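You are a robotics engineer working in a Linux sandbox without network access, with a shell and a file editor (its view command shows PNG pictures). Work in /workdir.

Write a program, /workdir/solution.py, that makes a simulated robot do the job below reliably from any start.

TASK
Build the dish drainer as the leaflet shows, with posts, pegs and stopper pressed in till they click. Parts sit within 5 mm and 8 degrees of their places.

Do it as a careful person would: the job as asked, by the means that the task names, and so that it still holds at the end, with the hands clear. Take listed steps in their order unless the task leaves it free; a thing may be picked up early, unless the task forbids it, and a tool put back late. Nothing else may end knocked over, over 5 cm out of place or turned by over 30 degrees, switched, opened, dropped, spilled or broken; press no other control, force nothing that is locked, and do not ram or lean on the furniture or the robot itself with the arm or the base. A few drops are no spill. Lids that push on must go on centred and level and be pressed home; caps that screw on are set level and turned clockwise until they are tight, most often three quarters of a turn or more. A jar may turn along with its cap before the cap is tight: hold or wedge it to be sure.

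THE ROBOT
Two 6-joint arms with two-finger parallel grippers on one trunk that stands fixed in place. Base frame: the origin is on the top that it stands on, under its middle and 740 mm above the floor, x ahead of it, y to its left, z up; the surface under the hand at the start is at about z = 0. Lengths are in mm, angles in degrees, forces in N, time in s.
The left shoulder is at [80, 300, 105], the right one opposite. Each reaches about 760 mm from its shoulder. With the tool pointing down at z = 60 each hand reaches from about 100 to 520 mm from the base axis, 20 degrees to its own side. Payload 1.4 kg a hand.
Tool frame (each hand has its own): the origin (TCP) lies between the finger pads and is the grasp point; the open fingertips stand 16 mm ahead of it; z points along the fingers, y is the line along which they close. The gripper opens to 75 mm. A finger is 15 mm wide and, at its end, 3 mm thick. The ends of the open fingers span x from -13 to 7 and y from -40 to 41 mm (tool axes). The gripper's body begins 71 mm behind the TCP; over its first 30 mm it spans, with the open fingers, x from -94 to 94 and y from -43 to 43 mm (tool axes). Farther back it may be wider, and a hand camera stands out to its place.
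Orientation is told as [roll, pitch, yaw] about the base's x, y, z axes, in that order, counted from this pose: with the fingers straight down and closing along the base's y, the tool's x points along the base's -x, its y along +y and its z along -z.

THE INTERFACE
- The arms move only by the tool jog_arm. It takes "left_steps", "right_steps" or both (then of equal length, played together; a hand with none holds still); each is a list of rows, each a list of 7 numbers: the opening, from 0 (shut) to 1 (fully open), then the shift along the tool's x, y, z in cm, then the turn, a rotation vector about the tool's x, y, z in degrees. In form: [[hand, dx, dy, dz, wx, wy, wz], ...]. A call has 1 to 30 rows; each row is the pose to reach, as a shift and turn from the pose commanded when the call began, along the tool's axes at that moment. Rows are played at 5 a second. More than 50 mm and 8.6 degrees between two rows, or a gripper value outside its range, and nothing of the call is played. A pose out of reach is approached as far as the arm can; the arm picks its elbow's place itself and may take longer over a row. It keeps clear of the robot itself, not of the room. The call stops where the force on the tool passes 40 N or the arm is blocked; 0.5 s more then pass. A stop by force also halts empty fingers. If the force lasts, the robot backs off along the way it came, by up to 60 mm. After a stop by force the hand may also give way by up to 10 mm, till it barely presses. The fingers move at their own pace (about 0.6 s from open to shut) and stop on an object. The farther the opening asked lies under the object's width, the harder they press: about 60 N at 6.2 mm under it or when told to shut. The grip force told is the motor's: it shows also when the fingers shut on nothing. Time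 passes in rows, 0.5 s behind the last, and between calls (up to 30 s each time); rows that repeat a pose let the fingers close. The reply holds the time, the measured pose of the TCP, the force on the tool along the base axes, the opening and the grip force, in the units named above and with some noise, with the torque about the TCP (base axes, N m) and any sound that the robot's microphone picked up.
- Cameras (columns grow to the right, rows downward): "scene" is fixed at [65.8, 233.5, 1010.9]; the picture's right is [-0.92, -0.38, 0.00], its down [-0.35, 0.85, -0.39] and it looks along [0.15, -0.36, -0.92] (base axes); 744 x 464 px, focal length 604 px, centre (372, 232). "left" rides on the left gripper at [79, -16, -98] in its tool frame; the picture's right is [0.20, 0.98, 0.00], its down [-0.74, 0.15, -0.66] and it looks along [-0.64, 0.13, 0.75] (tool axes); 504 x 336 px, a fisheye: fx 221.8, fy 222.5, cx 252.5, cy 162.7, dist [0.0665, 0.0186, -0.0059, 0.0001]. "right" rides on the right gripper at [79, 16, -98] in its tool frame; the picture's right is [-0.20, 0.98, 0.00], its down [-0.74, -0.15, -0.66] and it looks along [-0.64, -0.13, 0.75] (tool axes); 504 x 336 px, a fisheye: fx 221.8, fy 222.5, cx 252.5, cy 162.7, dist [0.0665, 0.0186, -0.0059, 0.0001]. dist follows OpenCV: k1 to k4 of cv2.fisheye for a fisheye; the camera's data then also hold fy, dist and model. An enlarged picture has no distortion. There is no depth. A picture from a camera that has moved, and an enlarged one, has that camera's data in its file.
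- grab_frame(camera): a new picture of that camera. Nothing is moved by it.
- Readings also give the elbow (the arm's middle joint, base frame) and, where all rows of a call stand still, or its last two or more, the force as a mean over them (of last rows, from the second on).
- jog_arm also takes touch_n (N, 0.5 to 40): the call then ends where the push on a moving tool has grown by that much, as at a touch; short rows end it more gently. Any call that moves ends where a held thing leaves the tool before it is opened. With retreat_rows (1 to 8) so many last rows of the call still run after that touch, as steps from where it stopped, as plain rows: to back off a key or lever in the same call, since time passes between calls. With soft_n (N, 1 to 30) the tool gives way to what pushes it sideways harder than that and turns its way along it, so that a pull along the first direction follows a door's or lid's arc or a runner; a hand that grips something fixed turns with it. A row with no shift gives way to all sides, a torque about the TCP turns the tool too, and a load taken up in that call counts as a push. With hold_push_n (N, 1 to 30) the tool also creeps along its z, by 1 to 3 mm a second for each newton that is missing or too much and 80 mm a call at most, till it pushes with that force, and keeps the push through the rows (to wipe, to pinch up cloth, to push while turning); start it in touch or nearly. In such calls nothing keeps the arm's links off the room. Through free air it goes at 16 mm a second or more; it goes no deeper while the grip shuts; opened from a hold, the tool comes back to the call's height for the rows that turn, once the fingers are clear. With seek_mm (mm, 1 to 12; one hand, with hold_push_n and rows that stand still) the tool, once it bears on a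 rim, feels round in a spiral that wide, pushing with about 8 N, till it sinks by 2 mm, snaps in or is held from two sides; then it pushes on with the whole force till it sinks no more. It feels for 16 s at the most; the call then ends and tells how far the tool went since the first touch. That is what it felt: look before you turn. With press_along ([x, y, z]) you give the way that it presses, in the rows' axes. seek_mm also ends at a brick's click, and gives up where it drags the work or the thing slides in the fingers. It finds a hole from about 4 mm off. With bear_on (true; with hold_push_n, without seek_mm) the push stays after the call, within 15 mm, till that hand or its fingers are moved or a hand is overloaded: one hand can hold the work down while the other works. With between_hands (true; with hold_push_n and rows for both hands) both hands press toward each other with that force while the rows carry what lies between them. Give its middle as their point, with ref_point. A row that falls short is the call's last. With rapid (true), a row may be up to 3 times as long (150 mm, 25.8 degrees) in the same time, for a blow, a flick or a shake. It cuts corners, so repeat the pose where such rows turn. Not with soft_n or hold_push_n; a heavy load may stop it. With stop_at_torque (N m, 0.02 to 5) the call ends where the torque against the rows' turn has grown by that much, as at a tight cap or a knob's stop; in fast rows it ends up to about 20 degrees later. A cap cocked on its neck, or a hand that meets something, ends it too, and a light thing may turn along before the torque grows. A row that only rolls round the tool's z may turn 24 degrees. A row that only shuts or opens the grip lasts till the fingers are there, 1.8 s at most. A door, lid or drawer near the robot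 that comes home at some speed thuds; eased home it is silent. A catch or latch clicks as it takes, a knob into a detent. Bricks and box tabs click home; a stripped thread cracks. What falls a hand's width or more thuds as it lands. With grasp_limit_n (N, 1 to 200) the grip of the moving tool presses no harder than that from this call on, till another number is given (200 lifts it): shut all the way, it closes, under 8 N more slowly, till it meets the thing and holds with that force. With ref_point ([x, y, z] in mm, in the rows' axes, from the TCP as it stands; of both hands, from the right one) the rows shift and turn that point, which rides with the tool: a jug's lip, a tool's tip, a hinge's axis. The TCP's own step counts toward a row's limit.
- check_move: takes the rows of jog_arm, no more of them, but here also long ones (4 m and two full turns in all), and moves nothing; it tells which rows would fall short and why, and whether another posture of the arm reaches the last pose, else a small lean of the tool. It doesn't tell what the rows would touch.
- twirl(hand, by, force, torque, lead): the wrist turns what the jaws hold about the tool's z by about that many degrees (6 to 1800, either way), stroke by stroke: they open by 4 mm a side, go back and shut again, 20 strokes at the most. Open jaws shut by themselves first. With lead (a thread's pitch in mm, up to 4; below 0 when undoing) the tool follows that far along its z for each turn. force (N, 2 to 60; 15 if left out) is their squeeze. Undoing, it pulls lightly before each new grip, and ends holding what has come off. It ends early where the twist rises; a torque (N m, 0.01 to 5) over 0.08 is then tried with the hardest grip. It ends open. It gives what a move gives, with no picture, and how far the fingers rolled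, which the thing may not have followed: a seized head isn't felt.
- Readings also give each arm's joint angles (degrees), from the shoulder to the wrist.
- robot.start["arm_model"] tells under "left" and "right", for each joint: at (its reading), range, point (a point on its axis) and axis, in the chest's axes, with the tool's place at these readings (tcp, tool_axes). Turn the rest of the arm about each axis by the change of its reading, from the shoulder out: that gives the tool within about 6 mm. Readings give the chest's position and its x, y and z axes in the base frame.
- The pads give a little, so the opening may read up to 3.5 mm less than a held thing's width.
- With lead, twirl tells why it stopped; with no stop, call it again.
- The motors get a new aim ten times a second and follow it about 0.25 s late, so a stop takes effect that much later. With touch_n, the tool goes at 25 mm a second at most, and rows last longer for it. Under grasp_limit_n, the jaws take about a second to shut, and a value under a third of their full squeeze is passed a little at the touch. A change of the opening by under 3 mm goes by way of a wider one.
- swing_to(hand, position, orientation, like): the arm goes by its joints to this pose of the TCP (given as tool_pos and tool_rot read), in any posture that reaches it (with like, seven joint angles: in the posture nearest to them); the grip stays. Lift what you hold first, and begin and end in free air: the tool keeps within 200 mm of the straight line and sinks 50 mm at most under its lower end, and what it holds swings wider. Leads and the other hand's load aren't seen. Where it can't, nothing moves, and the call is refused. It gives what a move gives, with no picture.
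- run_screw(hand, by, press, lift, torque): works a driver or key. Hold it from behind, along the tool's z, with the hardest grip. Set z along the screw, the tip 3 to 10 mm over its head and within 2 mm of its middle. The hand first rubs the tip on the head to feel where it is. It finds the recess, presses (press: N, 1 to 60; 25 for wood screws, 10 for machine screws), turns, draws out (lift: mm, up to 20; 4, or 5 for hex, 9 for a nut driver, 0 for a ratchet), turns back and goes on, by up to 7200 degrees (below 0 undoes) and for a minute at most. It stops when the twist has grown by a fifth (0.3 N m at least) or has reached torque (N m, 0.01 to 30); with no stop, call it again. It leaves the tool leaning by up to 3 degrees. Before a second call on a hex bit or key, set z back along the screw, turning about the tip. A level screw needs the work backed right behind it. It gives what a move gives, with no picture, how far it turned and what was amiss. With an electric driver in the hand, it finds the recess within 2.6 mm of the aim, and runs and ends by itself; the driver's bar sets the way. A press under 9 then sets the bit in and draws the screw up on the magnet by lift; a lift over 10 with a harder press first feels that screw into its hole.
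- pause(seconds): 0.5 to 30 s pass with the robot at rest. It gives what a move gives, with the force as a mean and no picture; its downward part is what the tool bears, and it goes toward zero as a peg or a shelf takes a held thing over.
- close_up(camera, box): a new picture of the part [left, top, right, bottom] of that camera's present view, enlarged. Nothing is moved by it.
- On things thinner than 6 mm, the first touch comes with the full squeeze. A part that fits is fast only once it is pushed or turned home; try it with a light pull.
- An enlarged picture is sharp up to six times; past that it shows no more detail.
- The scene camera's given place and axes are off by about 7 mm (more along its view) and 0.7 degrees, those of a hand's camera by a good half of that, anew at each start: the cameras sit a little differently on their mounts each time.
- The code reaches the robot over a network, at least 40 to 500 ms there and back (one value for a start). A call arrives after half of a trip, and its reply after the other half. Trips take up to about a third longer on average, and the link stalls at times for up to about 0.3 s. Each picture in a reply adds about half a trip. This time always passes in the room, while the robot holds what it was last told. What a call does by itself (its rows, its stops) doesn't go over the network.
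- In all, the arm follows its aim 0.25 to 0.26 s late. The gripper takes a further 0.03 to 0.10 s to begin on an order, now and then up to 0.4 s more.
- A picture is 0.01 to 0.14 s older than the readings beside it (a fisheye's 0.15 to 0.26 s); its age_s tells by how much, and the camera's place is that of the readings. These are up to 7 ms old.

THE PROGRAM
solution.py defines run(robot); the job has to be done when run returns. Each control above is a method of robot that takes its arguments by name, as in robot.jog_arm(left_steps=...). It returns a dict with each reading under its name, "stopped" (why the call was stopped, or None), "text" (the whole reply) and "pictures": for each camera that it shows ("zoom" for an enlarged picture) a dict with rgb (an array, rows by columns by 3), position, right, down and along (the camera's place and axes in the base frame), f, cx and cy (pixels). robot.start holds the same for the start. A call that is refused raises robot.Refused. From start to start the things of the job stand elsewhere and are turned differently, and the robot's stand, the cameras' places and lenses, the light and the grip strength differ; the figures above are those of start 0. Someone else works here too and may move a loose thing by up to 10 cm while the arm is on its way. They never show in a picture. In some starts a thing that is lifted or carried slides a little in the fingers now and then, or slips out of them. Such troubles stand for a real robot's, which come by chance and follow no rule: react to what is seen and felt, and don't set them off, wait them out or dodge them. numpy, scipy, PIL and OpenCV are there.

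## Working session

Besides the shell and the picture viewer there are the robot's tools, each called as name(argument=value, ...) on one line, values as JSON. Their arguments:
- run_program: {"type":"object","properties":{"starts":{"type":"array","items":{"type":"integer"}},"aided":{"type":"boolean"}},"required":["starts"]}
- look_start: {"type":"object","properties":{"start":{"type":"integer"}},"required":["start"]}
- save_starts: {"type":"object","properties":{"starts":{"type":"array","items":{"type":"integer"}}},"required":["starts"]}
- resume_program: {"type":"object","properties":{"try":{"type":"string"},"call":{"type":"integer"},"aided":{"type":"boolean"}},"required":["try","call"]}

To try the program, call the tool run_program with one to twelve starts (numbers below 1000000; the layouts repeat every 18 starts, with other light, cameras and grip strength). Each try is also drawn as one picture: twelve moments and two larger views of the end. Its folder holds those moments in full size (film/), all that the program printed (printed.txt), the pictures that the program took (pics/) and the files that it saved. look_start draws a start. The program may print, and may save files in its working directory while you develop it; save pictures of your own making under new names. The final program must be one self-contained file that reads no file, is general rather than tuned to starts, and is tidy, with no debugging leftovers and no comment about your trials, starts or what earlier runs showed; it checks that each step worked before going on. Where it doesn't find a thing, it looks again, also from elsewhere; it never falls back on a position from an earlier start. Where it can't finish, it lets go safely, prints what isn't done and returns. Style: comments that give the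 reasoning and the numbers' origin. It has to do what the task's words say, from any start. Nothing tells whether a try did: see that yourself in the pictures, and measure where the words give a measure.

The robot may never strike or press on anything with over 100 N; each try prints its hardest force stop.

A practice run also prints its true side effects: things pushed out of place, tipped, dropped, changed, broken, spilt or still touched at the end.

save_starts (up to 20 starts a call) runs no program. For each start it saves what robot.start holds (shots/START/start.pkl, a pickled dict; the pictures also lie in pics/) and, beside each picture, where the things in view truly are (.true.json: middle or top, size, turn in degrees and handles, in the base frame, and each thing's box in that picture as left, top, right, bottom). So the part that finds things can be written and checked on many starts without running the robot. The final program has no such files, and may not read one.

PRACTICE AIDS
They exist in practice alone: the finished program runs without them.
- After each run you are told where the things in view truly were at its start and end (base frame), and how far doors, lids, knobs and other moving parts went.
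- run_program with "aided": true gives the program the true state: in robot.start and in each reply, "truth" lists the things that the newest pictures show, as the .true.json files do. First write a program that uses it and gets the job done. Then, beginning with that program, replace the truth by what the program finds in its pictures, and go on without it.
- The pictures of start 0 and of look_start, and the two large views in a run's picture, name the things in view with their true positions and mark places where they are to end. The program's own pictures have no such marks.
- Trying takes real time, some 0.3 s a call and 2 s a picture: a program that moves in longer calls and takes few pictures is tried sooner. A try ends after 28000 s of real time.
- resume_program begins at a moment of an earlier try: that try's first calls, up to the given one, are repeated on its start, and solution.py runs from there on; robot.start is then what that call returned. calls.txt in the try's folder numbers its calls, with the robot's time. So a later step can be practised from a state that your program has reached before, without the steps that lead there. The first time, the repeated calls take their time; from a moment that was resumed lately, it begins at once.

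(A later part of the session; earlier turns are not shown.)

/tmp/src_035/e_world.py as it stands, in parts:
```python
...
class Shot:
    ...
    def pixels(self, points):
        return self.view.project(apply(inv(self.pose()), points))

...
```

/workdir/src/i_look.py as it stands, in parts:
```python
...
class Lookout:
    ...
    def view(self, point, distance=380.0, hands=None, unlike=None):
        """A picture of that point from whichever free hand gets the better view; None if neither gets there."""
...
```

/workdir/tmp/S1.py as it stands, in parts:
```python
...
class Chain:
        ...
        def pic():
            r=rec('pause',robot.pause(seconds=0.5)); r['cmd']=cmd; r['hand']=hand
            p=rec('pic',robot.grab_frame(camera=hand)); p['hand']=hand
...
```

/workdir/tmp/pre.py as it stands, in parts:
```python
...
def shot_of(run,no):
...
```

run_program(starts=[95,98,99,126,127,128,129,134,136,138,140,143])

```text
start 95: the program ran to its end; ended at 1020 s after 431 calls; force stops 0; side effects: none; picture: runs/036_start95/film.png
truly, at the start (base frame, mm): drip tray middle [363.0, -258.0, 11.0], turned -87.0 degrees; plate hoop middle [223.0, -551.0, 47.0], turned 4.0 degrees; plate hoop middle [259.0, -548.0, 47.0], turned 4.0 degrees; plate hoop middle [295.0, -545.0, 47.0], turned 4.0 degrees; plate hoop middle [331.0, -542.0, 47.0], turned 4.0 degrees; plate hoop middle [367.0, -540.0, 47.0], turned 4.0 degrees; plate hoop middle [403.0, -537.0, 47.0], turned 4.0 degrees; cutlery cup middle [109.0, -419.0, 40.0], turned 40.0 degrees; cutlery cup middle [109.0, -523.0, 40.0], turned -21.0 degrees; long rail middle [151.0, -157.0, 7.0], turned 85.0 degrees; short rail middle [336.0, -54.0, 7.0], turned 2.0 degrees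; long rail middle [210.0, -245.0, 7.0], turned -86.0 degrees; short rail middle [346.0, -16.0, 7.0], turned 0.0 degrees; corner post middle [298.0, 33.0, 50.0], turned 89.0 degrees; corner post middle [342.0, 33.0, 50.0], turned 89.0 degrees; corner post middle [386.0, 32.0, 50.0], turned 89.0 degrees
truly, at the end (base frame, mm): drip tray middle [366.0, -258.0, 11.0], turned -87.0 degrees; plate hoop middle [367.0, -275.0, 47.0], turned 94.0 degrees; plate hoop middle [365.0, -247.0, 47.0], turned 93.0 degrees; plate hoop middle [364.0, -220.0, 47.0], turned 93.0 degrees; plate hoop middle [363.0, -194.0, 47.0], turned 94.0 degrees; plate hoop middle [361.0, -167.0, 47.0], turned 94.0 degrees; plate hoop middle [360.0, -140.0, 47.0], turned 94.0 degrees; cutlery cup middle [338.0, -364.0, 45.0], turned -87.0 degrees; cutlery cup middle [405.0, -359.0, 45.0], turned -86.0 degrees; long rail middle [283.0, -262.0, 68.0], turned 94.0 degrees; short rail middle [376.0, -400.0, 82.0], turned 3.0 degrees; long rail middle [449.0, -252.0, 68.0], turned 93.0 degrees; short rail middle [357.0, -115.0, 82.0], turned 3.0 degrees; corner post middle [458.0, -395.0, 50.0], turned 65.0 degrees; corner post middle [292.0, -406.0, 50.0], turned 50.0 degrees; corner post middle [440.0, -110.0, 50.0], turned 94.0 degrees
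stopper: out of reach
The dish drainer is built.

start 98: the program ran to its end; ended at 1038 s after 464 calls; force stops 0; side effects: none; picture: runs/036_start98/film.png
truly, at the start (base frame, mm): drip tray middle [412.0, -67.0, 11.0], turned -92.0 degrees; plate hoop middle [248.0, -361.0, 47.0], turned 17.0 degrees; plate hoop middle [282.0, -351.0, 47.0], turned 17.0 degrees; plate hoop middle [317.0, -341.0, 47.0], turned 17.0 degrees; plate hoop middle [351.0, -330.0, 47.0], turned 17.0 degrees; plate hoop middle [386.0, -320.0, 47.0], turned 17.0 degrees; plate hoop middle [420.0, -310.0, 47.0], turned 17.0 degrees; cutlery cup middle [156.0, -355.0, 40.0], turned 15.0 degrees; cutlery cup middle [79.0, -136.0, 40.0], turned -133.0 degrees; long rail middle [188.0, -18.0, 7.0], turned -96.0 degrees; short rail middle [422.0, 131.0, 7.0], turned -5.0 degrees; long rail middle [271.0, -37.0, 7.0], turned -91.0 degrees; short rail middle [323.0, 198.0, 7.0], turned -4.0 degrees; corner post middle [374.0, 278.0, 50.0], turned 84.0 degrees; corner post middle [418.0, 273.0, 50.0], turned 84.0 degrees; corner post middle [461.0, 269.0, 50.0], turned 84.0 degrees
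truly, at the end (base frame, mm): drip tray middle [414.0, -67.0, 11.0], turned -92.0 degrees; plate hoop middle [413.0, -83.0, 47.0], turned 88.0 degrees; plate hoop middle [414.0, -57.0, 47.0], turned 88.0 degrees; plate hoop middle [415.0, -30.0, 47.0], turned 88.0 degrees; plate hoop middle [417.0, -3.0, 47.0], turned 88.0 degrees; plate hoop middle [417.0, 24.0, 47.0], turned 88.0 degrees; plate hoop middle [418.0, 51.0, 47.0], turned 88.0 degrees; cutlery cup middle [375.0, -169.0, 45.0], turned 88.0 degrees; cutlery cup middle [443.0, -171.0, 45.0], turned 88.0 degrees; long rail middle [497.0, -70.0, 68.0], turned -92.0 degrees; short rail middle [408.0, -210.0, 82.0], turned -2.0 degrees; long rail middle [331.0, -64.0, 68.0], turned -92.0 degrees; short rail middle [419.0, 77.0, 82.0], turned -2.0 degrees; corner post middle [492.0, -213.0, 50.0], turned 26.0 degrees; corner post middle [326.0, -207.0, 50.0], turned -31.0 degrees; corner post middle [502.0, 73.0, 50.0], turned 66.0 degrees
The dish drainer is built.

start 99: the program ran to its end; ended at 869 s after 410 calls; force stops 0; side effects: none; picture: runs/036_start99/film.png
truly, at the start (base frame, mm): drip tray middle [410.0, -209.0, 11.0], turned -87.0 degrees; plate hoop middle [276.0, -496.0, 47.0], turned 11.0 degrees; plate hoop middle [311.0, -490.0, 47.0], turned 11.0 degrees; plate hoop middle [347.0, -483.0, 47.0], turned 11.0 degrees; plate hoop middle [382.0, -476.0, 47.0], turned 11.0 degrees; plate hoop middle [418.0, -470.0, 47.0], turned 11.0 degrees; plate hoop middle [453.0, -463.0, 47.0], turned 11.0 degrees; cutlery cup middle [169.0, -406.0, 40.0], turned 24.0 degrees; cutlery cup middle [169.0, -512.0, 40.0], turned -59.0 degrees; long rail middle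 [206.0, -155.0, 7.0], turned -95.0 degrees; short rail middle [396.0, -13.0, 7.0], turned 0.0 degrees; long rail middle [256.0, -101.0, 7.0], turned 91.0 degrees; short rail middle [396.0, 34.0, 7.0], turned 0.0 degrees; corner post middle [262.0, 88.0, 50.0], turned 90.0 degrees; corner post middle [306.0, 88.0, 50.0], turned 90.0 degrees; corner post middle [350.0, 87.0, 50.0], turned 90.0 degrees
truly, at the end (base frame, mm): drip tray middle [410.0, -209.0, 11.0], turned -87.0 degrees; plate hoop middle [411.0, -226.0, 47.0], turned 94.0 degrees; plate hoop middle [409.0, -199.0, 47.0], turned 93.0 degrees; plate hoop middle [408.0, -172.0, 47.0], turned 94.0 degrees; plate hoop middle [407.0, -145.0, 47.0], turned 94.0 degrees; plate hoop middle [405.0, -118.0, 47.0], turned 93.0 degrees; plate hoop middle [404.0, -91.0, 47.0], turned 93.0 degrees; cutlery cup middle [450.0, -311.0, 45.0], turned 93.0 degrees; cutlery cup middle [381.0, -314.0, 45.0], turned -86.0 degrees; long rail middle [493.0, -203.0, 68.0], turned 93.0 degrees; short rail middle [401.0, -66.0, 82.0], turned 3.0 degrees; long rail middle [327.0, -214.0, 68.0], turned 93.0 degrees; short rail middle [419.0, -351.0, 82.0], turned 4.0 degrees; corner post middle [501.0, -347.0, 50.0], turned 72.0 degrees; corner post middle [335.0, -356.0, 50.0], turned 63.0 degrees; corner post middle [485.0, -61.0, 50.0], turned 94.0 degrees
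The dish drainer is built.

start 126: the program ran to its end; ended at 929 s after 412 calls; force stops 0; side effects: none; picture: runs/036_start126/film.png
truly, at the start (base frame, mm): drip tray middle [406.0, -110.0, 11.0], turned -93.0 degrees; plate hoop middle [303.0, -387.0, 47.0], turned 8.0 degrees; plate hoop middle [339.0, -382.0, 47.0], turned 8.0 degrees; plate hoop middle [375.0, -377.0, 47.0], turned 8.0 degrees; plate hoop middle [410.0, -372.0, 47.0], turned 8.0 degrees; plate hoop middle [446.0, -367.0, 47.0], turned 8.0 degrees; plate hoop middle [482.0, -362.0, 47.0], turned 8.0 degrees; cutlery cup middle [122.0, -25.0, 40.0], turned -28.0 degrees; cutlery cup middle [116.0, -112.0, 40.0], turned -62.0 degrees; long rail middle [231.0, -123.0, 7.0], turned -90.0 degrees; short rail middle [414.0, 89.0, 7.0], turned -6.0 degrees; long rail middle [267.0, -110.0, 7.0], turned -90.0 degrees; short rail middle [396.0, 134.0, 7.0], turned 0.0 degrees; corner post middle [230.0, 187.0, 50.0], turned 94.0 degrees; corner post middle [274.0, 190.0, 50.0], turned 94.0 degrees; corner post middle [318.0, 193.0, 50.0], turned 94.0 degrees
truly, at the end (base frame, mm): drip tray middle [410.0, -109.0, 11.0], turned -92.0 degrees; plate hoop middle [409.0, -126.0, 47.0], turned 88.0 degrees; plate hoop middle [410.0, -99.0, 47.0], turned 88.0 degrees; plate hoop middle [412.0, -72.0, 47.0], turned 88.0 degrees; plate hoop middle [412.0, -45.0, 47.0], turned 88.0 degrees; plate hoop middle [414.0, -18.0, 47.0], turned 88.0 degrees; plate hoop middle [414.0, 9.0, 47.0], turned 88.0 degrees; cutlery cup middle [439.0, -213.0, 45.0], turned -92.0 degrees; cutlery cup middle [372.0, -212.0, 45.0], turned -92.0 degrees; long rail middle [493.0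, -112.0, 68.0], turned -92.0 degrees; short rail middle [404.0, -251.0, 82.0], turned -2.0 degrees; long rail middle [327.0, -106.0, 68.0], turned -93.0 degrees; short rail middle [415.0, 34.0, 82.0], turned -2.0 degrees; corner post middle [487.0, -255.0, 50.0], turned 18.0 degrees; corner post middle [321.0, -248.0, 50.0], turned 26.0 degrees; corner post middle [498.0, 31.0, 50.0], turned 75.0 degrees
The dish drainer is built.

start 127: the program ran to its end; ended at 1576 s after 573 calls; force stops 0; side effects: none; picture: runs/036_start127/film.png
truly, at the start (base frame, mm): drip tray middle [419.0, -106.0, 11.0], turned -90.0 degrees; plate hoop middle [270.0, -339.0, 47.0], turned -2.0 degrees; plate hoop middle [306.0, -340.0, 47.0], turned -2.0 degrees; plate hoop middle [342.0, -341.0, 47.0], turned -2.0 degrees; plate hoop middle [378.0, -343.0, 47.0], turned -2.0 degrees; plate hoop middle [414.0, -344.0, 47.0], turned -2.0 degrees; plate hoop middle [450.0, -346.0, 47.0], turned -2.0 degrees; cutlery cup middle [575.0, -408.0, 40.0], turned 144.0 degrees; long rail middle [205.0, -93.0, 7.0], turned -95.0 degrees; short rail middle [396.0, 87.0, 7.0], turned 0.0 degrees; long rail middle [109.0, -84.0, 7.0], turned 85.0 degrees; short rail middle [338.0, 142.0, 7.0], turned 2.0 degrees; corner post middle [278.0, 190.0, 50.0], turned 90.0 degrees; corner post middle [322.0, 190.0, 50.0], turned 90.0 degrees; corner post middle [366.0, 190.0, 50.0], turned 90.0 degrees; corner post middle [410.0, 190.0, 50.0], turned 90.0 degrees
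truly, at the end (base frame, mm): drip tray middle [420.0, -106.0, 11.0], turned -89.0 degrees; plate hoop middle [420.0, -124.0, 47.0], turned 91.0 degrees; plate hoop middle [420.0, -96.0, 47.0], turned 91.0 degrees; plate hoop middle [419.0, -70.0, 47.0], turned 91.0 degrees; plate hoop middle [419.0, -43.0, 47.0], turned 90.0 degrees; plate hoop middle [419.0, -16.0, 47.0], turned 91.0 degrees; plate hoop middle [419.0, 11.0, 47.0], turned 91.0 degrees; cutlery cup middle [455.0, -210.0, 45.0], turned -90.0 degrees; cutlery cup middle [387.0, -211.0, 45.0], turned -90.0 degrees; long rail middle [503.0, -105.0, 68.0], turned -89.0 degrees; short rail middle [419.0, 36.0, 82.0], turned 1.0 degrees; long rail middle [337.0, -107.0, 68.0], turned 91.0 degrees; short rail middle [422.0, -250.0, 82.0], turned 1.0 degrees; corner post middle [339.0, -250.0, 50.0], turned 23.0 degrees; corner post middle [501.0, 37.0, 50.0], turned 75.0 degrees; corner post middle [335.0, 36.0, 50.0], turned 46.0 degrees
stopper: not where it was: stopper
stopper: not where it was: stopper
stopper: no way to take the stopper
short rail: not where it was: stopper
short rail: not found: stopper
stopper: not found: stopper
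stopper: no way to take the stopper
Not mounted: stopper

start 128: the program ran to its end; ended at 855 s after 415 calls; force stops 0; side effects: none; picture: runs/036_start128/film.png
truly, at the start (base frame, mm): drip tray middle [411.0, -210.0, 11.0], turned -90.0 degrees; plate hoop middle [346.0, -503.0, 47.0], turned 3.0 degrees; plate hoop middle [382.0, -501.0, 47.0], turned 3.0 degrees; plate hoop middle [418.0, -500.0, 47.0], turned 3.0 degrees; plate hoop middle [454.0, -498.0, 47.0], turned 3.0 degrees; plate hoop middle [490.0, -496.0, 47.0], turned 3.0 degrees; plate hoop middle [526.0, -495.0, 47.0], turned 3.0 degrees; cutlery cup middle [248.0, -504.0, 40.0], turned -86.0 degrees; cutlery cup middle [142.0, -475.0, 40.0], turned -129.0 degrees; long rail middle [189.0, -218.0, 7.0], turned -95.0 degrees; short rail middle [308.0, -9.0, 7.0], turned -175.0 degrees; long rail middle [256.0, -258.0, 7.0], turned -84.0 degrees; short rail middle [408.0, 54.0, 7.0], turned -8.0 degrees; corner post middle [296.0, 122.0, 50.0], turned 87.0 degrees; corner post middle [340.0, 120.0, 50.0], turned 87.0 degrees; corner post middle [384.0, 118.0, 50.0], turned 87.0 degrees
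truly, at the end (base frame, mm): drip tray middle [412.0, -210.0, 11.0], turned -90.0 degrees; plate hoop middle [413.0, -227.0, 47.0], turned 90.0 degrees; plate hoop middle [413.0, -200.0, 47.0], turned 91.0 degrees; plate hoop middle [413.0, -173.0, 47.0], turned 90.0 degrees; plate hoop middle [413.0, -146.0, 47.0], turned 90.0 degrees; plate hoop middle [413.0, -119.0, 47.0], turned 90.0 degrees; plate hoop middle [412.0, -92.0, 47.0], turned 90.0 degrees; cutlery cup middle [378.0, -313.0, 45.0], turned -89.0 degrees; cutlery cup middle [446.0, -313.0, 45.0], turned -90.0 degrees; long rail middle [495.0, -209.0, 68.0], turned 90.0 degrees; short rail middle [414.0, -352.0, 82.0], turned -180.0 degrees; long rail middle [329.0, -210.0, 68.0], turned -90.0 degrees; short rail middle [411.0, -66.0, 82.0], turned 0.0 degrees; corner post middle [496.0, -352.0, 50.0], turned 7.0 degrees; corner post middle [330.0, -353.0, 50.0], turned 0.0 degrees; corner post middle [495.0, -66.0, 50.0], turned 14.0 degrees
The dish drainer is built.

start 129: the program ran to its end; ended at 910 s after 393 calls; force stops 0; side effects: none; picture: runs/036_start129/film.png
truly, at the start (base frame, mm): drip tray middle [354.0, -351.0, 11.0], turned -86.0 degrees; plate hoop middle [259.0, -601.0, 47.0], turned 3.0 degrees; plate hoop middle [295.0, -599.0, 47.0], turned 3.0 degrees; plate hoop middle [331.0, -597.0, 47.0], turned 3.0 degrees; plate hoop middle [366.0, -595.0, 47.0], turned 3.0 degrees; plate hoop middle [402.0, -594.0, 47.0], turned 3.0 degrees; plate hoop middle [438.0, -592.0, 47.0], turned 3.0 degrees; cutlery cup middle [96.0, -581.0, 40.0], turned 134.0 degrees; cutlery cup middle [315.0, -706.0, 40.0], turned 88.0 degrees; long rail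 middle [181.0, -360.0, 7.0], turned -89.0 degrees; short rail middle [-14.0, -210.0, 7.0], turned -90.0 degrees; long rail middle [217.0, -360.0, 7.0], turned -90.0 degrees; short rail middle [349.0, -130.0, 7.0], turned -1.0 degrees; corner post middle [231.0, -61.0, 50.0], turned 94.0 degrees; corner post middle [275.0, -58.0, 50.0], turned 94.0 degrees; corner post middle [319.0, -55.0, 50.0], turned 94.0 degrees
truly, at the end (base frame, mm): drip tray middle [354.0, -351.0, 11.0], turned -86.0 degrees; plate hoop middle [355.0, -369.0, 47.0], turned 94.0 degrees; plate hoop middle [353.0, -341.0, 47.0], turned 94.0 degrees; plate hoop middle [352.0, -314.0, 47.0], turned 94.0 degrees; plate hoop middle [350.0, -288.0, 47.0], turned 94.0 degrees; plate hoop middle [348.0, -261.0, 47.0], turned 94.0 degrees; plate hoop middle [346.0, -234.0, 47.0], turned 94.0 degrees; cutlery cup middle [394.0, -452.0, 45.0], turned 94.0 degrees; cutlery cup middle [328.0, -457.0, 45.0], turned 95.0 degrees; long rail middle [437.0, -346.0, 68.0], turned 94.0 degrees; short rail middle [344.0, -208.0, 82.0], turned -176.0 degrees; long rail middle [272.0, -358.0, 68.0], turned -86.0 degrees; short rail middle [365.0, -494.0, 82.0], turned 4.0 degrees; corner post middle [447.0, -488.0, 50.0], turned 50.0 degrees; corner post middle [282.0, -500.0, 50.0], turned 49.0 degrees; corner post middle [426.0, -203.0, 50.0], turned 87.0 degrees
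The dish drainer is built.

start 134: the program ran to its end; ended at 896 s after 435 calls; force stops 0; side effects: none; picture: runs/036_start134/film.png
truly, at the start (base frame, mm): drip tray middle [412.0, -67.0, 11.0], turned -92.0 degrees; plate hoop middle [248.0, -361.0, 47.0], turned 17.0 degrees; plate hoop middle [282.0, -351.0, 47.0], turned 17.0 degrees; plate hoop middle [317.0, -341.0, 47.0], turned 17.0 degrees; plate hoop middle [351.0, -330.0, 47.0], turned 17.0 degrees; plate hoop middle [386.0, -320.0, 47.0], turned 17.0 degrees; plate hoop middle [420.0, -310.0, 47.0], turned 17.0 degrees; cutlery cup middle [79.0, -136.0, 40.0], turned -133.0 degrees; long rail middle [188.0, -18.0, 7.0], turned -96.0 degrees; short rail middle [422.0, 131.0, 7.0], turned -5.0 degrees; long rail middle [271.0, -37.0, 7.0], turned -91.0 degrees; short rail middle [323.0, 198.0, 7.0], turned -4.0 degrees; corner post middle [374.0, 278.0, 50.0], turned 84.0 degrees; corner post middle [418.0, 273.0, 50.0], turned 84.0 degrees; corner post middle [461.0, 269.0, 50.0], turned 84.0 degrees; corner post middle [505.0, 264.0, 50.0], turned 84.0 degrees
truly, at the end (base frame, mm): drip tray middle [414.0, -67.0, 11.0], turned -92.0 degrees; plate hoop middle [414.0, -84.0, 47.0], turned 88.0 degrees; plate hoop middle [415.0, -57.0, 47.0], turned 88.0 degrees; plate hoop middle [416.0, -30.0, 47.0], turned 88.0 degrees; plate hoop middle [417.0, -3.0, 47.0], turned 88.0 degrees; plate hoop middle [418.0, 25.0, 47.0], turned 88.0 degrees; plate hoop middle [419.0, 51.0, 47.0], turned 89.0 degrees; cutlery cup middle [376.0, -169.0, 45.0], turned 88.0 degrees; cutlery cup middle [446.0, -171.0, 45.0], turned -91.0 degrees; long rail middle [497.0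, -69.0, 68.0], turned -92.0 degrees; short rail middle [409.0, -209.0, 82.0], turned -2.0 degrees; long rail middle [331.0, -63.0, 68.0], turned -92.0 degrees; short rail middle [418.0, 76.0, 82.0], turned -2.0 degrees; corner post middle [493.0, -212.0, 50.0], turned 27.0 degrees; corner post middle [327.0, -207.0, 50.0], turned -32.0 degrees; corner post middle [502.0, 74.0, 50.0], turned 66.0 degrees
The dish drainer is built.

start 136: the program ran to its end; ended at 951 s after 424 calls; force stops 0; side effects: none; picture: runs/036_start136/film.png
truly, at the start (base frame, mm): drip tray middle [399.0, -71.0, 11.0], turned -89.0 degrees; plate hoop middle [380.0, -347.0, 47.0], turned 0.0 degrees; plate hoop middle [416.0, -347.0, 47.0], turned 0.0 degrees; plate hoop middle [452.0, -347.0, 47.0], turned 0.0 degrees; plate hoop middle [488.0, -347.0, 47.0], turned 0.0 degrees; plate hoop middle [524.0, -346.0, 47.0], turned 0.0 degrees; plate hoop middle [560.0, -346.0, 47.0], turned 0.0 degrees; cutlery cup middle [152.0, -77.0, 40.0], turned 1.0 degrees; cutlery cup middle [291.0, -383.0, 40.0], turned 25.0 degrees; long rail middle [223.0, -55.0, 7.0], turned -90.0 degrees; short rail middle [354.0, 285.0, 7.0], turned 3.0 degrees; long rail middle [267.0, -60.0, 7.0], turned -90.0 degrees; short rail middle [406.0, 141.0, 7.0], turned -174.0 degrees; corner post middle [363.0, 202.0, 50.0], turned 92.0 degrees; corner post middle [407.0, 203.0, 50.0], turned 92.0 degrees; corner post middle [451.0, 204.0, 50.0], turned 92.0 degrees
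truly, at the end (base frame, mm): drip tray middle [401.0, -72.0, 11.0], turned -89.0 degrees; plate hoop middle [401.0, -89.0, 47.0], turned 91.0 degrees; plate hoop middle [401.0, -62.0, 47.0], turned 91.0 degrees; plate hoop middle [400.0, -35.0, 47.0], turned 91.0 degrees; plate hoop middle [399.0, -8.0, 47.0], turned 91.0 degrees; plate hoop middle [398.0, 19.0, 47.0], turned 91.0 degrees; plate hoop middle [398.0, 46.0, 47.0], turned 91.0 degrees; cutlery cup middle [437.0, -175.0, 45.0], turned -89.0 degrees; cutlery cup middle [368.0, -177.0, 45.0], turned 91.0 degrees; long rail middle [483.0, -70.0, 68.0], turned -89.0 degrees; short rail middle [398.0, 71.0, 82.0], turned 1.0 degrees; long rail middle [319.0, -73.0, 68.0], turned -89.0 degrees; short rail middle [403.0, -215.0, 82.0], turned -179.0 degrees; corner post middle [487.0, -213.0, 50.0], turned 40.0 degrees; corner post middle [321.0, -217.0, 50.0], turned 46.0 degrees; corner post middle [481.0, 73.0, 50.0], turned 75.0 degrees
The dish drainer is built.

start 138: the program ran to its end; ended at 939 s after 430 calls; force stops 0; side effects: none; picture: runs/036_start138/film.png
truly, at the start (base frame, mm): drip tray middle [375.0, -110.0, 11.0], turned -97.0 degrees; plate hoop middle [277.0, -381.0, 47.0], turned 5.0 degrees; plate hoop middle [313.0, -378.0, 47.0], turned 5.0 degrees; plate hoop middle [349.0, -375.0, 47.0], turned 5.0 degrees; plate hoop middle [385.0, -372.0, 47.0], turned 5.0 degrees; plate hoop middle [421.0, -369.0, 47.0], turned 5.0 degrees; plate hoop middle [457.0, -366.0, 47.0], turned 5.0 degrees; cutlery cup middle [112.0, -179.0, 40.0], turned 26.0 degrees; cutlery cup middle [190.0, -394.0, 40.0], turned -99.0 degrees; long rail middle [105.0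, 22.0, 7.0], turned -89.0 degrees; short rail middle [405.0, 94.0, 7.0], turned -4.0 degrees; long rail middle [185.0, -38.0, 7.0], turned 88.0 degrees; short rail middle [396.0, 134.0, 7.0], turned 0.0 degrees; corner post middle [292.0, 179.0, 50.0], turned 90.0 degrees; corner post middle [336.0, 179.0, 50.0], turned 90.0 degrees; corner post middle [380.0, 179.0, 50.0], turned 90.0 degrees
truly, at the end (base frame, mm): drip tray middle [378.0, -112.0, 11.0], turned -97.0 degrees; plate hoop middle [376.0, -129.0, 47.0], turned 83.0 degrees; plate hoop middle [380.0, -102.0, 47.0], turned 83.0 degrees; plate hoop middle [383.0, -76.0, 47.0], turned 83.0 degrees; plate hoop middle [386.0, -48.0, 47.0], turned 83.0 degrees; plate hoop middle [390.0, -22.0, 47.0], turned 83.0 degrees; plate hoop middle [393.0, 5.0, 47.0], turned 83.0 degrees; cutlery cup middle [400.0, -220.0, 45.0], turned 84.0 degrees; cutlery cup middle [331.0, -211.0, 45.0], turned 83.0 degrees; long rail middle [460.0, -121.0, 68.0], turned -97.0 degrees; short rail middle [395.0, 30.0, 82.0], turned -7.0 degrees; long rail middle [296.0, -101.0, 68.0], turned 83.0 degrees; short rail middle [361.0, -254.0, 82.0], turned -7.0 degrees; corner post middle [444.0, -264.0, 50.0], turned 22.0 degrees; corner post middle [279.0, -244.0, 50.0], turned 12.0 degrees; corner post middle [478.0, 20.0, 50.0], turned 73.0 degrees
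The dish drainer is built.

start 140: the program ran to its end; ended at 1061 s after 471 calls; force stops 0; side effects: none; picture: runs/036_start140/film.png
truly, at the start (base frame, mm): drip tray middle [410.0, -50.0, 11.0], turned -91.0 degrees; plate hoop middle [332.0, -341.0, 47.0], turned -2.0 degrees; plate hoop middle [368.0, -342.0, 47.0], turned -2.0 degrees; plate hoop middle [404.0, -344.0, 47.0], turned -2.0 degrees; plate hoop middle [440.0, -345.0, 47.0], turned -2.0 degrees; plate hoop middle [476.0, -347.0, 47.0], turned -2.0 degrees; plate hoop middle [512.0, -348.0, 47.0], turned -2.0 degrees; cutlery cup middle [240.0, -395.0, 40.0], turned -68.0 degrees; cutlery cup middle [44.0, -156.0, 40.0], turned -39.0 degrees; long rail middle [215.0, -47.0, 7.0], turned 92.0 degrees; short rail middle [403.0, 144.0, 7.0], turned 3.0 degrees; long rail middle [276.0, -21.0, 7.0], turned -90.0 degrees; short rail middle [396.0, 188.0, 7.0], turned -3.0 degrees; corner post middle [209.0, 239.0, 50.0], turned 91.0 degrees; corner post middle [253.0, 240.0, 50.0], turned 91.0 degrees; corner post middle [297.0, 240.0, 50.0], turned 91.0 degrees
truly, at the end (base frame, mm): drip tray middle [413.0, -50.0, 11.0], turned -90.0 degrees; plate hoop middle [413.0, -67.0, 47.0], turned 90.0 degrees; plate hoop middle [413.0, -41.0, 47.0], turned 89.0 degrees; plate hoop middle [414.0, -14.0, 47.0], turned 90.0 degrees; plate hoop middle [413.0, 16.0, 47.0], turned 90.0 degrees; plate hoop middle [414.0, 40.0, 47.0], turned 90.0 degrees; plate hoop middle [414.0, 71.0, 47.0], turned 90.0 degrees; cutlery cup middle [378.0, -154.0, 45.0], turned -90.0 degrees; cutlery cup middle [447.0, -155.0, 45.0], turned -91.0 degrees; long rail middle [496.0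, -52.0, 68.0], turned 89.0 degrees; short rail middle [411.0, -193.0, 82.0], turned 0.0 degrees; long rail middle [330.0, -50.0, 68.0], turned -91.0 degrees; short rail middle [414.0, 93.0, 82.0], turned -1.0 degrees; corner post middle [329.0, -193.0, 50.0], turned 15.0 degrees; corner post middle [495.0, -194.0, 50.0], turned 14.0 degrees; corner post middle [497.0, 92.0, 50.0], turned 82.0 degrees
hoop: something holds the right arm back
The dish drainer is built.

start 143: the program ran to its end; ended at 820 s after 381 calls; force stops 0; side effects: none; picture: runs/036_start143/film.png
truly, at the start (base frame, mm): drip tray middle [364.0, -259.0, 11.0], turned -90.0 degrees; plate hoop middle [236.0, -557.0, 47.0], turned 2.0 degrees; plate hoop middle [272.0, -556.0, 47.0], turned 2.0 degrees; plate hoop middle [307.0, -555.0, 47.0], turned 2.0 degrees; plate hoop middle [343.0, -554.0, 47.0], turned 2.0 degrees; plate hoop middle [379.0, -553.0, 47.0], turned 2.0 degrees; plate hoop middle [415.0, -552.0, 47.0], turned 2.0 degrees; cutlery cup middle [144.0, -433.0, 40.0], turned -10.0 degrees; cutlery cup middle [96.0, -579.0, 40.0], turned 125.0 degrees; long rail middle [168.0, -171.0, 7.0], turned 84.0 degrees; short rail middle [326.0, -54.0, 7.0], turned -2.0 degrees; long rail middle [225.0, -279.0, 7.0], turned -88.0 degrees; short rail middle [350.0, -10.0, 7.0], turned 2.0 degrees; corner post middle [218.0, 56.0, 50.0], turned 90.0 degrees; corner post middle [262.0, 57.0, 50.0], turned 90.0 degrees; corner post middle [306.0, 57.0, 50.0], turned 90.0 degrees
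truly, at the end (base frame, mm): drip tray middle [365.0, -260.0, 11.0], turned -90.0 degrees; plate hoop middle [365.0, -277.0, 47.0], turned 90.0 degrees; plate hoop middle [365.0, -250.0, 47.0], turned 90.0 degrees; plate hoop middle [366.0, -223.0, 47.0], turned 90.0 degrees; plate hoop middle [366.0, -196.0, 47.0], turned 90.0 degrees; plate hoop middle [366.0, -169.0, 47.0], turned 90.0 degrees; plate hoop middle [366.0, -142.0, 47.0], turned 90.0 degrees; cutlery cup middle [399.0, -364.0, 45.0], turned -90.0 degrees; cutlery cup middle [332.0, -364.0, 45.0], turned -90.0 degrees; long rail middle [282.0, -260.0, 68.0], turned 90.0 degrees; short rail middle [366.0, -117.0, 82.0], turned -1.0 degrees; long rail middle [448.0, -261.0, 68.0], turned 89.0 degrees; short rail middle [365.0, -403.0, 82.0], turned 0.0 degrees; corner post middle [282.0, -403.0, 50.0], turned 52.0 degrees; corner post middle [449.0, -117.0, 50.0], turned 105.0 degrees; corner post middle [283.0, -117.0, 50.0], turned 30.0 degrees
The dish drainer is built.
```

```bash
cd /workdir
awk '/done 0 stopper/{exit} {print}' runs/036_start127/log.txt | grep -v " lag \| route \|review" | cut -c1-190 | grep -v "see .* \(tray\|holder\|rack\|rail\|cup\)" | head -70; ls runs/036_start127/st | grep fit | head -24 | tr '\n' ' '
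```

```text
[0 2]   wall [array([ 100., -498.,    0.]), array([ 500., -498.,    0.])] 0.03484851558034013 []
[8 17]   wall [array([ 100., -495.,    0.]), array([ 500., -495.,    0.])] 0.04219010411476602 [array([406.12, 304.79, 105.  ]), array([492.94, 305.09, 105.  ]), array([314.5 , 306.08, 105. 
[8 20]   try tray [ 420. -102.    0.] -> [414.72 -98.41  13.4 ] 90 0.46 209
[8 21]   try tray [ 420. -102.    0.] -> [414.75 -98.74  12.99] -89 0.83 381
[8 24]   try leaflet [ 540.02 -216.92    0.  ] -> [ 528.72 -121.57    6.87] 1 0.94 154
[8 25]   try leaflet [ 540.02 -136.92    0.  ] -> [ 528.81 -121.67    6.72] 1 0.95 154
[8 25]   try leaflet [540.02 -56.92   0.  ] -> [ 528.85 -121.69    6.64] 1 0.95 154
[8 26]   try leaflet [540.02  23.08   0.  ] -> [ 528.91 -121.74    6.51] 1 0.95 154
[8 29]   try holder [351. 198.   0.] -> [351.55 199.25   0.31] 0 0.83 197
[8 31]   try holder [351. 198.   0.] -> [351.45 199.22   1.19] -180 0.53 130
[8 35]   try rack [ 345. -324.    0.] -> [ 347.88 -333.98    1.68] -2 0.85 355
[8 38]   try long rail [198. -87.   0.] -> [197.89 -87.74  -0.33] 85 1.0 92
[8 41]   try long rail [105. -39.   0.] -> [102.79 -62.99   1.68] 86 0.81 75
[8 41]   try long rail [384.  93.   0.] -> [383.1   93.29  -0.02] -180 0.52 47
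[8 41]   try long rail [387. 150.   0.] -> [388.86 150.58   0.05] 3 0.62 56
[8 42]   try short rail [387.  93.   0.] -> [387.38  93.24  -0.65] 0 1.0 62
[8 43]   try short rail [105. -36.   0.] -> [106.25 -19.55  -0.32] 86 0.86 54
[8 44]   try short rail [330. 147.   0.] -> [329.11 148.02  -0.67] 3 1.0 63
[8 44]   try cup [ 141.4  -403.11    0.  ] -> [ 141.93 -403.46    0.51] -13 0.55 27
[8 45]   try cup [ 141.4  -403.11    0.  ] -> [ 140.09 -400.67   -1.24] 73 0.83 40
[8 45]   try cup [ 141.4  -403.11    0.  ] -> [ 139.74 -399.6    -0.81] 82 0.76 38
[8 46]   try cup [ 141.4  -403.11    0.  ] -> [ 139.8  -401.19   -0.48] 153 0.51 24
[8 47]   try cup [ 568.29 -400.94    0.  ] -> [ 569.05 -401.35    0.29] 62 0.6 27
[8 47]   try cup [ 568.29 -400.94    0.  ] -> [ 567.43 -398.75   -0.33] 136 0.68 30
[8 48]   try cup [ 568.29 -400.94    0.  ] -> [ 567.42 -398.97   -0.46] 145 0.8 35
[8 48]   try cup [ 568.33 -401.27    0.  ] -> [ 569.22 -401.55    0.32] 63 0.59 26
[8 49]   try cup [ 568.33 -401.27    0.  ] -> [ 567.56 -399.06   -0.31] 135 0.68 30
[8 49]   try cup [ 568.33 -401.27    0.  ] -> [ 567.47 -399.32   -0.44] 145 0.77 34
[8 50]   try stopper [418.4  242.94   0.  ] -> [419.98 243.39   0.08] 0 0.75 12
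[8 50]   try stopper [227.5  325.14   0.  ] -> [233.01 329.4    0.51] 0 0.5 8
[8 51]   try stopper [ 290.37 -400.13    0.  ] -> [ 288.32 -388.86   -2.16] 0 0.61 11
[8 52]  look at [102.79 -62.99   8.68] ['long rail']
[10 66]   try long rail [105. -78.   0.] -> [104.41 -81.17   0.42] 86 1.0 134
[12 75]   see left stopper 0.91 20 [ 0.16 -0.16  0.02  0.01 -0.   -0.  ] [424.03 236.49   0.  ] True
[15 91] PLAN stopper left 28.4 [ 0.  0. 42.] [ 0.67  0.   -0.74] [423.28 235.52   0.  ] [ 0. -0.  1.] 8 
[16 94]  near 2.4 3.2
[18 100]   see left stopper 0.0 0 [0. 0. 0. 0. 0. 0.] [423.28 235.52   0.  ] False
[20 105]   see left stopper 0.0 0 [0. 0. 0. 0. 0. 0.] [422.45 235.16  -0.  ] False
[20 105] TROUBLE not where it was: stopper
[20 105] MARK trouble
[32 132]   lead stopper [422.34 234.97  38.  ] [ 0.  0. -1.] 1.0 [(0.75, 16)] True (np.float64(0.75), np.False_)
[32 132]   lead stopper [422.5  235.53   0.  ] [0. 0. 1.] 1.0 [(0.69, 16)] True (np.float64(0.6875), np.False_)
[32 133]   lead stopper [422.61 234.94  38.  ] [-0. -0. -1.] 1.0 [(0.69, 16)] True (np.float64(0.6875), np.False_)
[32 133]   lead stopper [418.28 234.87  14.29] [-0.02 -0.02  1.  ] 0.85 [(0.81, 16)] False False
[32 133]   lead stopper [416.11 234.59  51.8 ] [ 0.07 -0.02 -1.  ] 0.85 [(0.8, 15)] False False
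[32 133]   lead stopper [416.13 233.56  51.77] [ 0.07  0.05 -1.  ] 0.85 [(0.87, 15)] False False
[32 133]  look at [422.34 234.97  20.64] ['stopper']
[35 143]   lead stopper [422.63 235.    38.  ] [ 0.  0. -1.] 1.0 [(0.0, 28), (0.69, 16)] True []
[35 144]   lead stopper [422.56 235.54   0.  ] [0. 0. 1.] 1.0 [(0.0, 27), (0.75, 16)] True []
[35 144]   lead stopper [422.86 234.91  38.  ] [-0. -0. -1.] 1.0 [(0.0, 27), (0.73, 15)] True []
[35 145]  look at [363. 168.  10.] ['stopper']
[37 160]   lead stopper [423.2  235.36   0.  ] [0. 0. 1.] 1.0 [(0.89, 27), (0.86, 14)] True (np.float64(1.023015873015873), True)
[37 161]   lead stopper [423.22 236.67   0.25] [-0.   -0.05  1.  ] 0.85 [(0.92, 25), (0.79, 14)] True (np.float64(0.8749285714285714), True)
[37 161]   lead stopper [241.24 297.3   13.06] [-0.66  0.73 -0.15] 1.0 [(0.29, 24), (0.0, 15)] True False
[37 161]   lead stopper [254.54 275.51  29.89] [-0.66  0.72 -0.22] 0.85 [(0.6, 20), (0.0, 18)] False False
[37 161]   lead stopper [425.02 209.31  21.18] [-0.03 -0.07  1.  ] 0.85 [(0.52, 27), (0.0, 17)] True (np.float64(0.22037037037037036), np.False_)
[37 161]   lead stopper [426.27 207.57  59.97] [-0.09  0.09 -0.99] 0.85 [(0.47, 30), (0.0, 18)] True (np.float64(0.19833333333333333), np.False_)
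[37 163] PLAN stopper left 43.2 [ 0.  0. 46.] [ 0.  0. -1.] [423.2  235.36   0.  ] [0. 0. 1.] 10 
[38 167]  near 3.0 11.7
[41 178]   see left stopper 0.0 0 [ 0.  0.  0. -0.  0.  0.] [423.2  235.36   0.  ] False
[41 178] TROUBLE not where it was: stopper
[41 178] MARK trouble
[55 210]   lead stopper [334.71 246.87  13.06] [ 0.99 -0.07 -0.15] 1.0 [(1.0, 18)] True (np.float64(1.0), np.False_)
[55 210]   lead stopper [331.61 245.89  25.79] [ 0.98 -0.07 -0.17] 0.85 [(1.0, 18)] False False
[55 210]   lead stopper [351.37 244.23   0.  ] [0. 0. 1.] 1.0 [(0.62, 16)] True (np.float64(0.625), np.False_)
[55 210]   lead stopper [343.14 244.63  38.  ] [-0.  0. -1.] 1.0 [(0.65, 17)] True (np.float64(0.6470588235294118), np.False_)
[55 210]   lead stopper [343.32 244.76  38.  ] [ 0. -0. -1.] 1.0 [(0.59, 17)] True (np.float64(0.5882352941176471), np.False_)
[55 210]   lead stopper [348.56 243.85  14.57] [ 0.15 -0.05  0.99] 0.85 [(0.71, 14)] False False
[55 210]  look at [351.84 245.59  10.49] ['stopper']
[58 221]   lead stopper [334.65 247.1   13.06] [ 0.99 -0.09 -0.15] 1.0 [(0.19, 26), (1.0, 18)] True []
fit0008.jpg fit0010.jpg fit0012.jpg fit0014.jpg fit0015.jpg fit0020.jpg fit0025.jpg fit0032.jpg fit0035.jpg fit0037.jpg fit0041.jpg fit0047.jpg fit0055.jpg fit0058.jpg fit0060.jpg fit0061.jpg fit0064.jpg fit0070.jpg fit0072.jpg fit0074.jpg fit0080.jpg fit0081.jpg fit0084.jpg fit0090.jpg 
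```

```bash
cd /workdir && export OMP_NUM_THREADS=1 OPENBLAS_NUM_THREADS=1 && python3 - <<'E'
exec(open('tmp/pre.py').read())
ims=[]
for n in (18,20,35,41):
    w,s=shot_of('036_start127',n); ims.append(cv2.resize(cv2.cvtColor(s.pic['rgb'],cv2.COLOR_RGB2BGR),None,fx=1.4,fy=1.4,interpolation=cv2.INTER_CUBIC))
    u=s.pixels(np.array([423.2,235.4,20]))*1.4; cv2.circle(ims[-1],tuple(int(v) for v in u),50,(0,0,255),1); print(n,u/1.4,s.pic['rgb'].mean((0,1)),s.view.gain)
cv2.imwrite('tmp/a.png',np.vstack([np.hstack(ims[:2]),np.hstack(ims[2:])]))
E
```

```text
18 [281.19  55.2 ] [105.92 104.84 101.08] [143.9  147.   146.09]
20 [258.64 100.93] [86.44 83.73 78.08] [126.99 129.69 129.04]
35 [256.34  91.12] [ 95.4  100.96 102.23] [130.22 134.25 133.  ]
41 [253.04 113.29] [88.46 94.64 97.27] [121.34 124.39 122.68]
```

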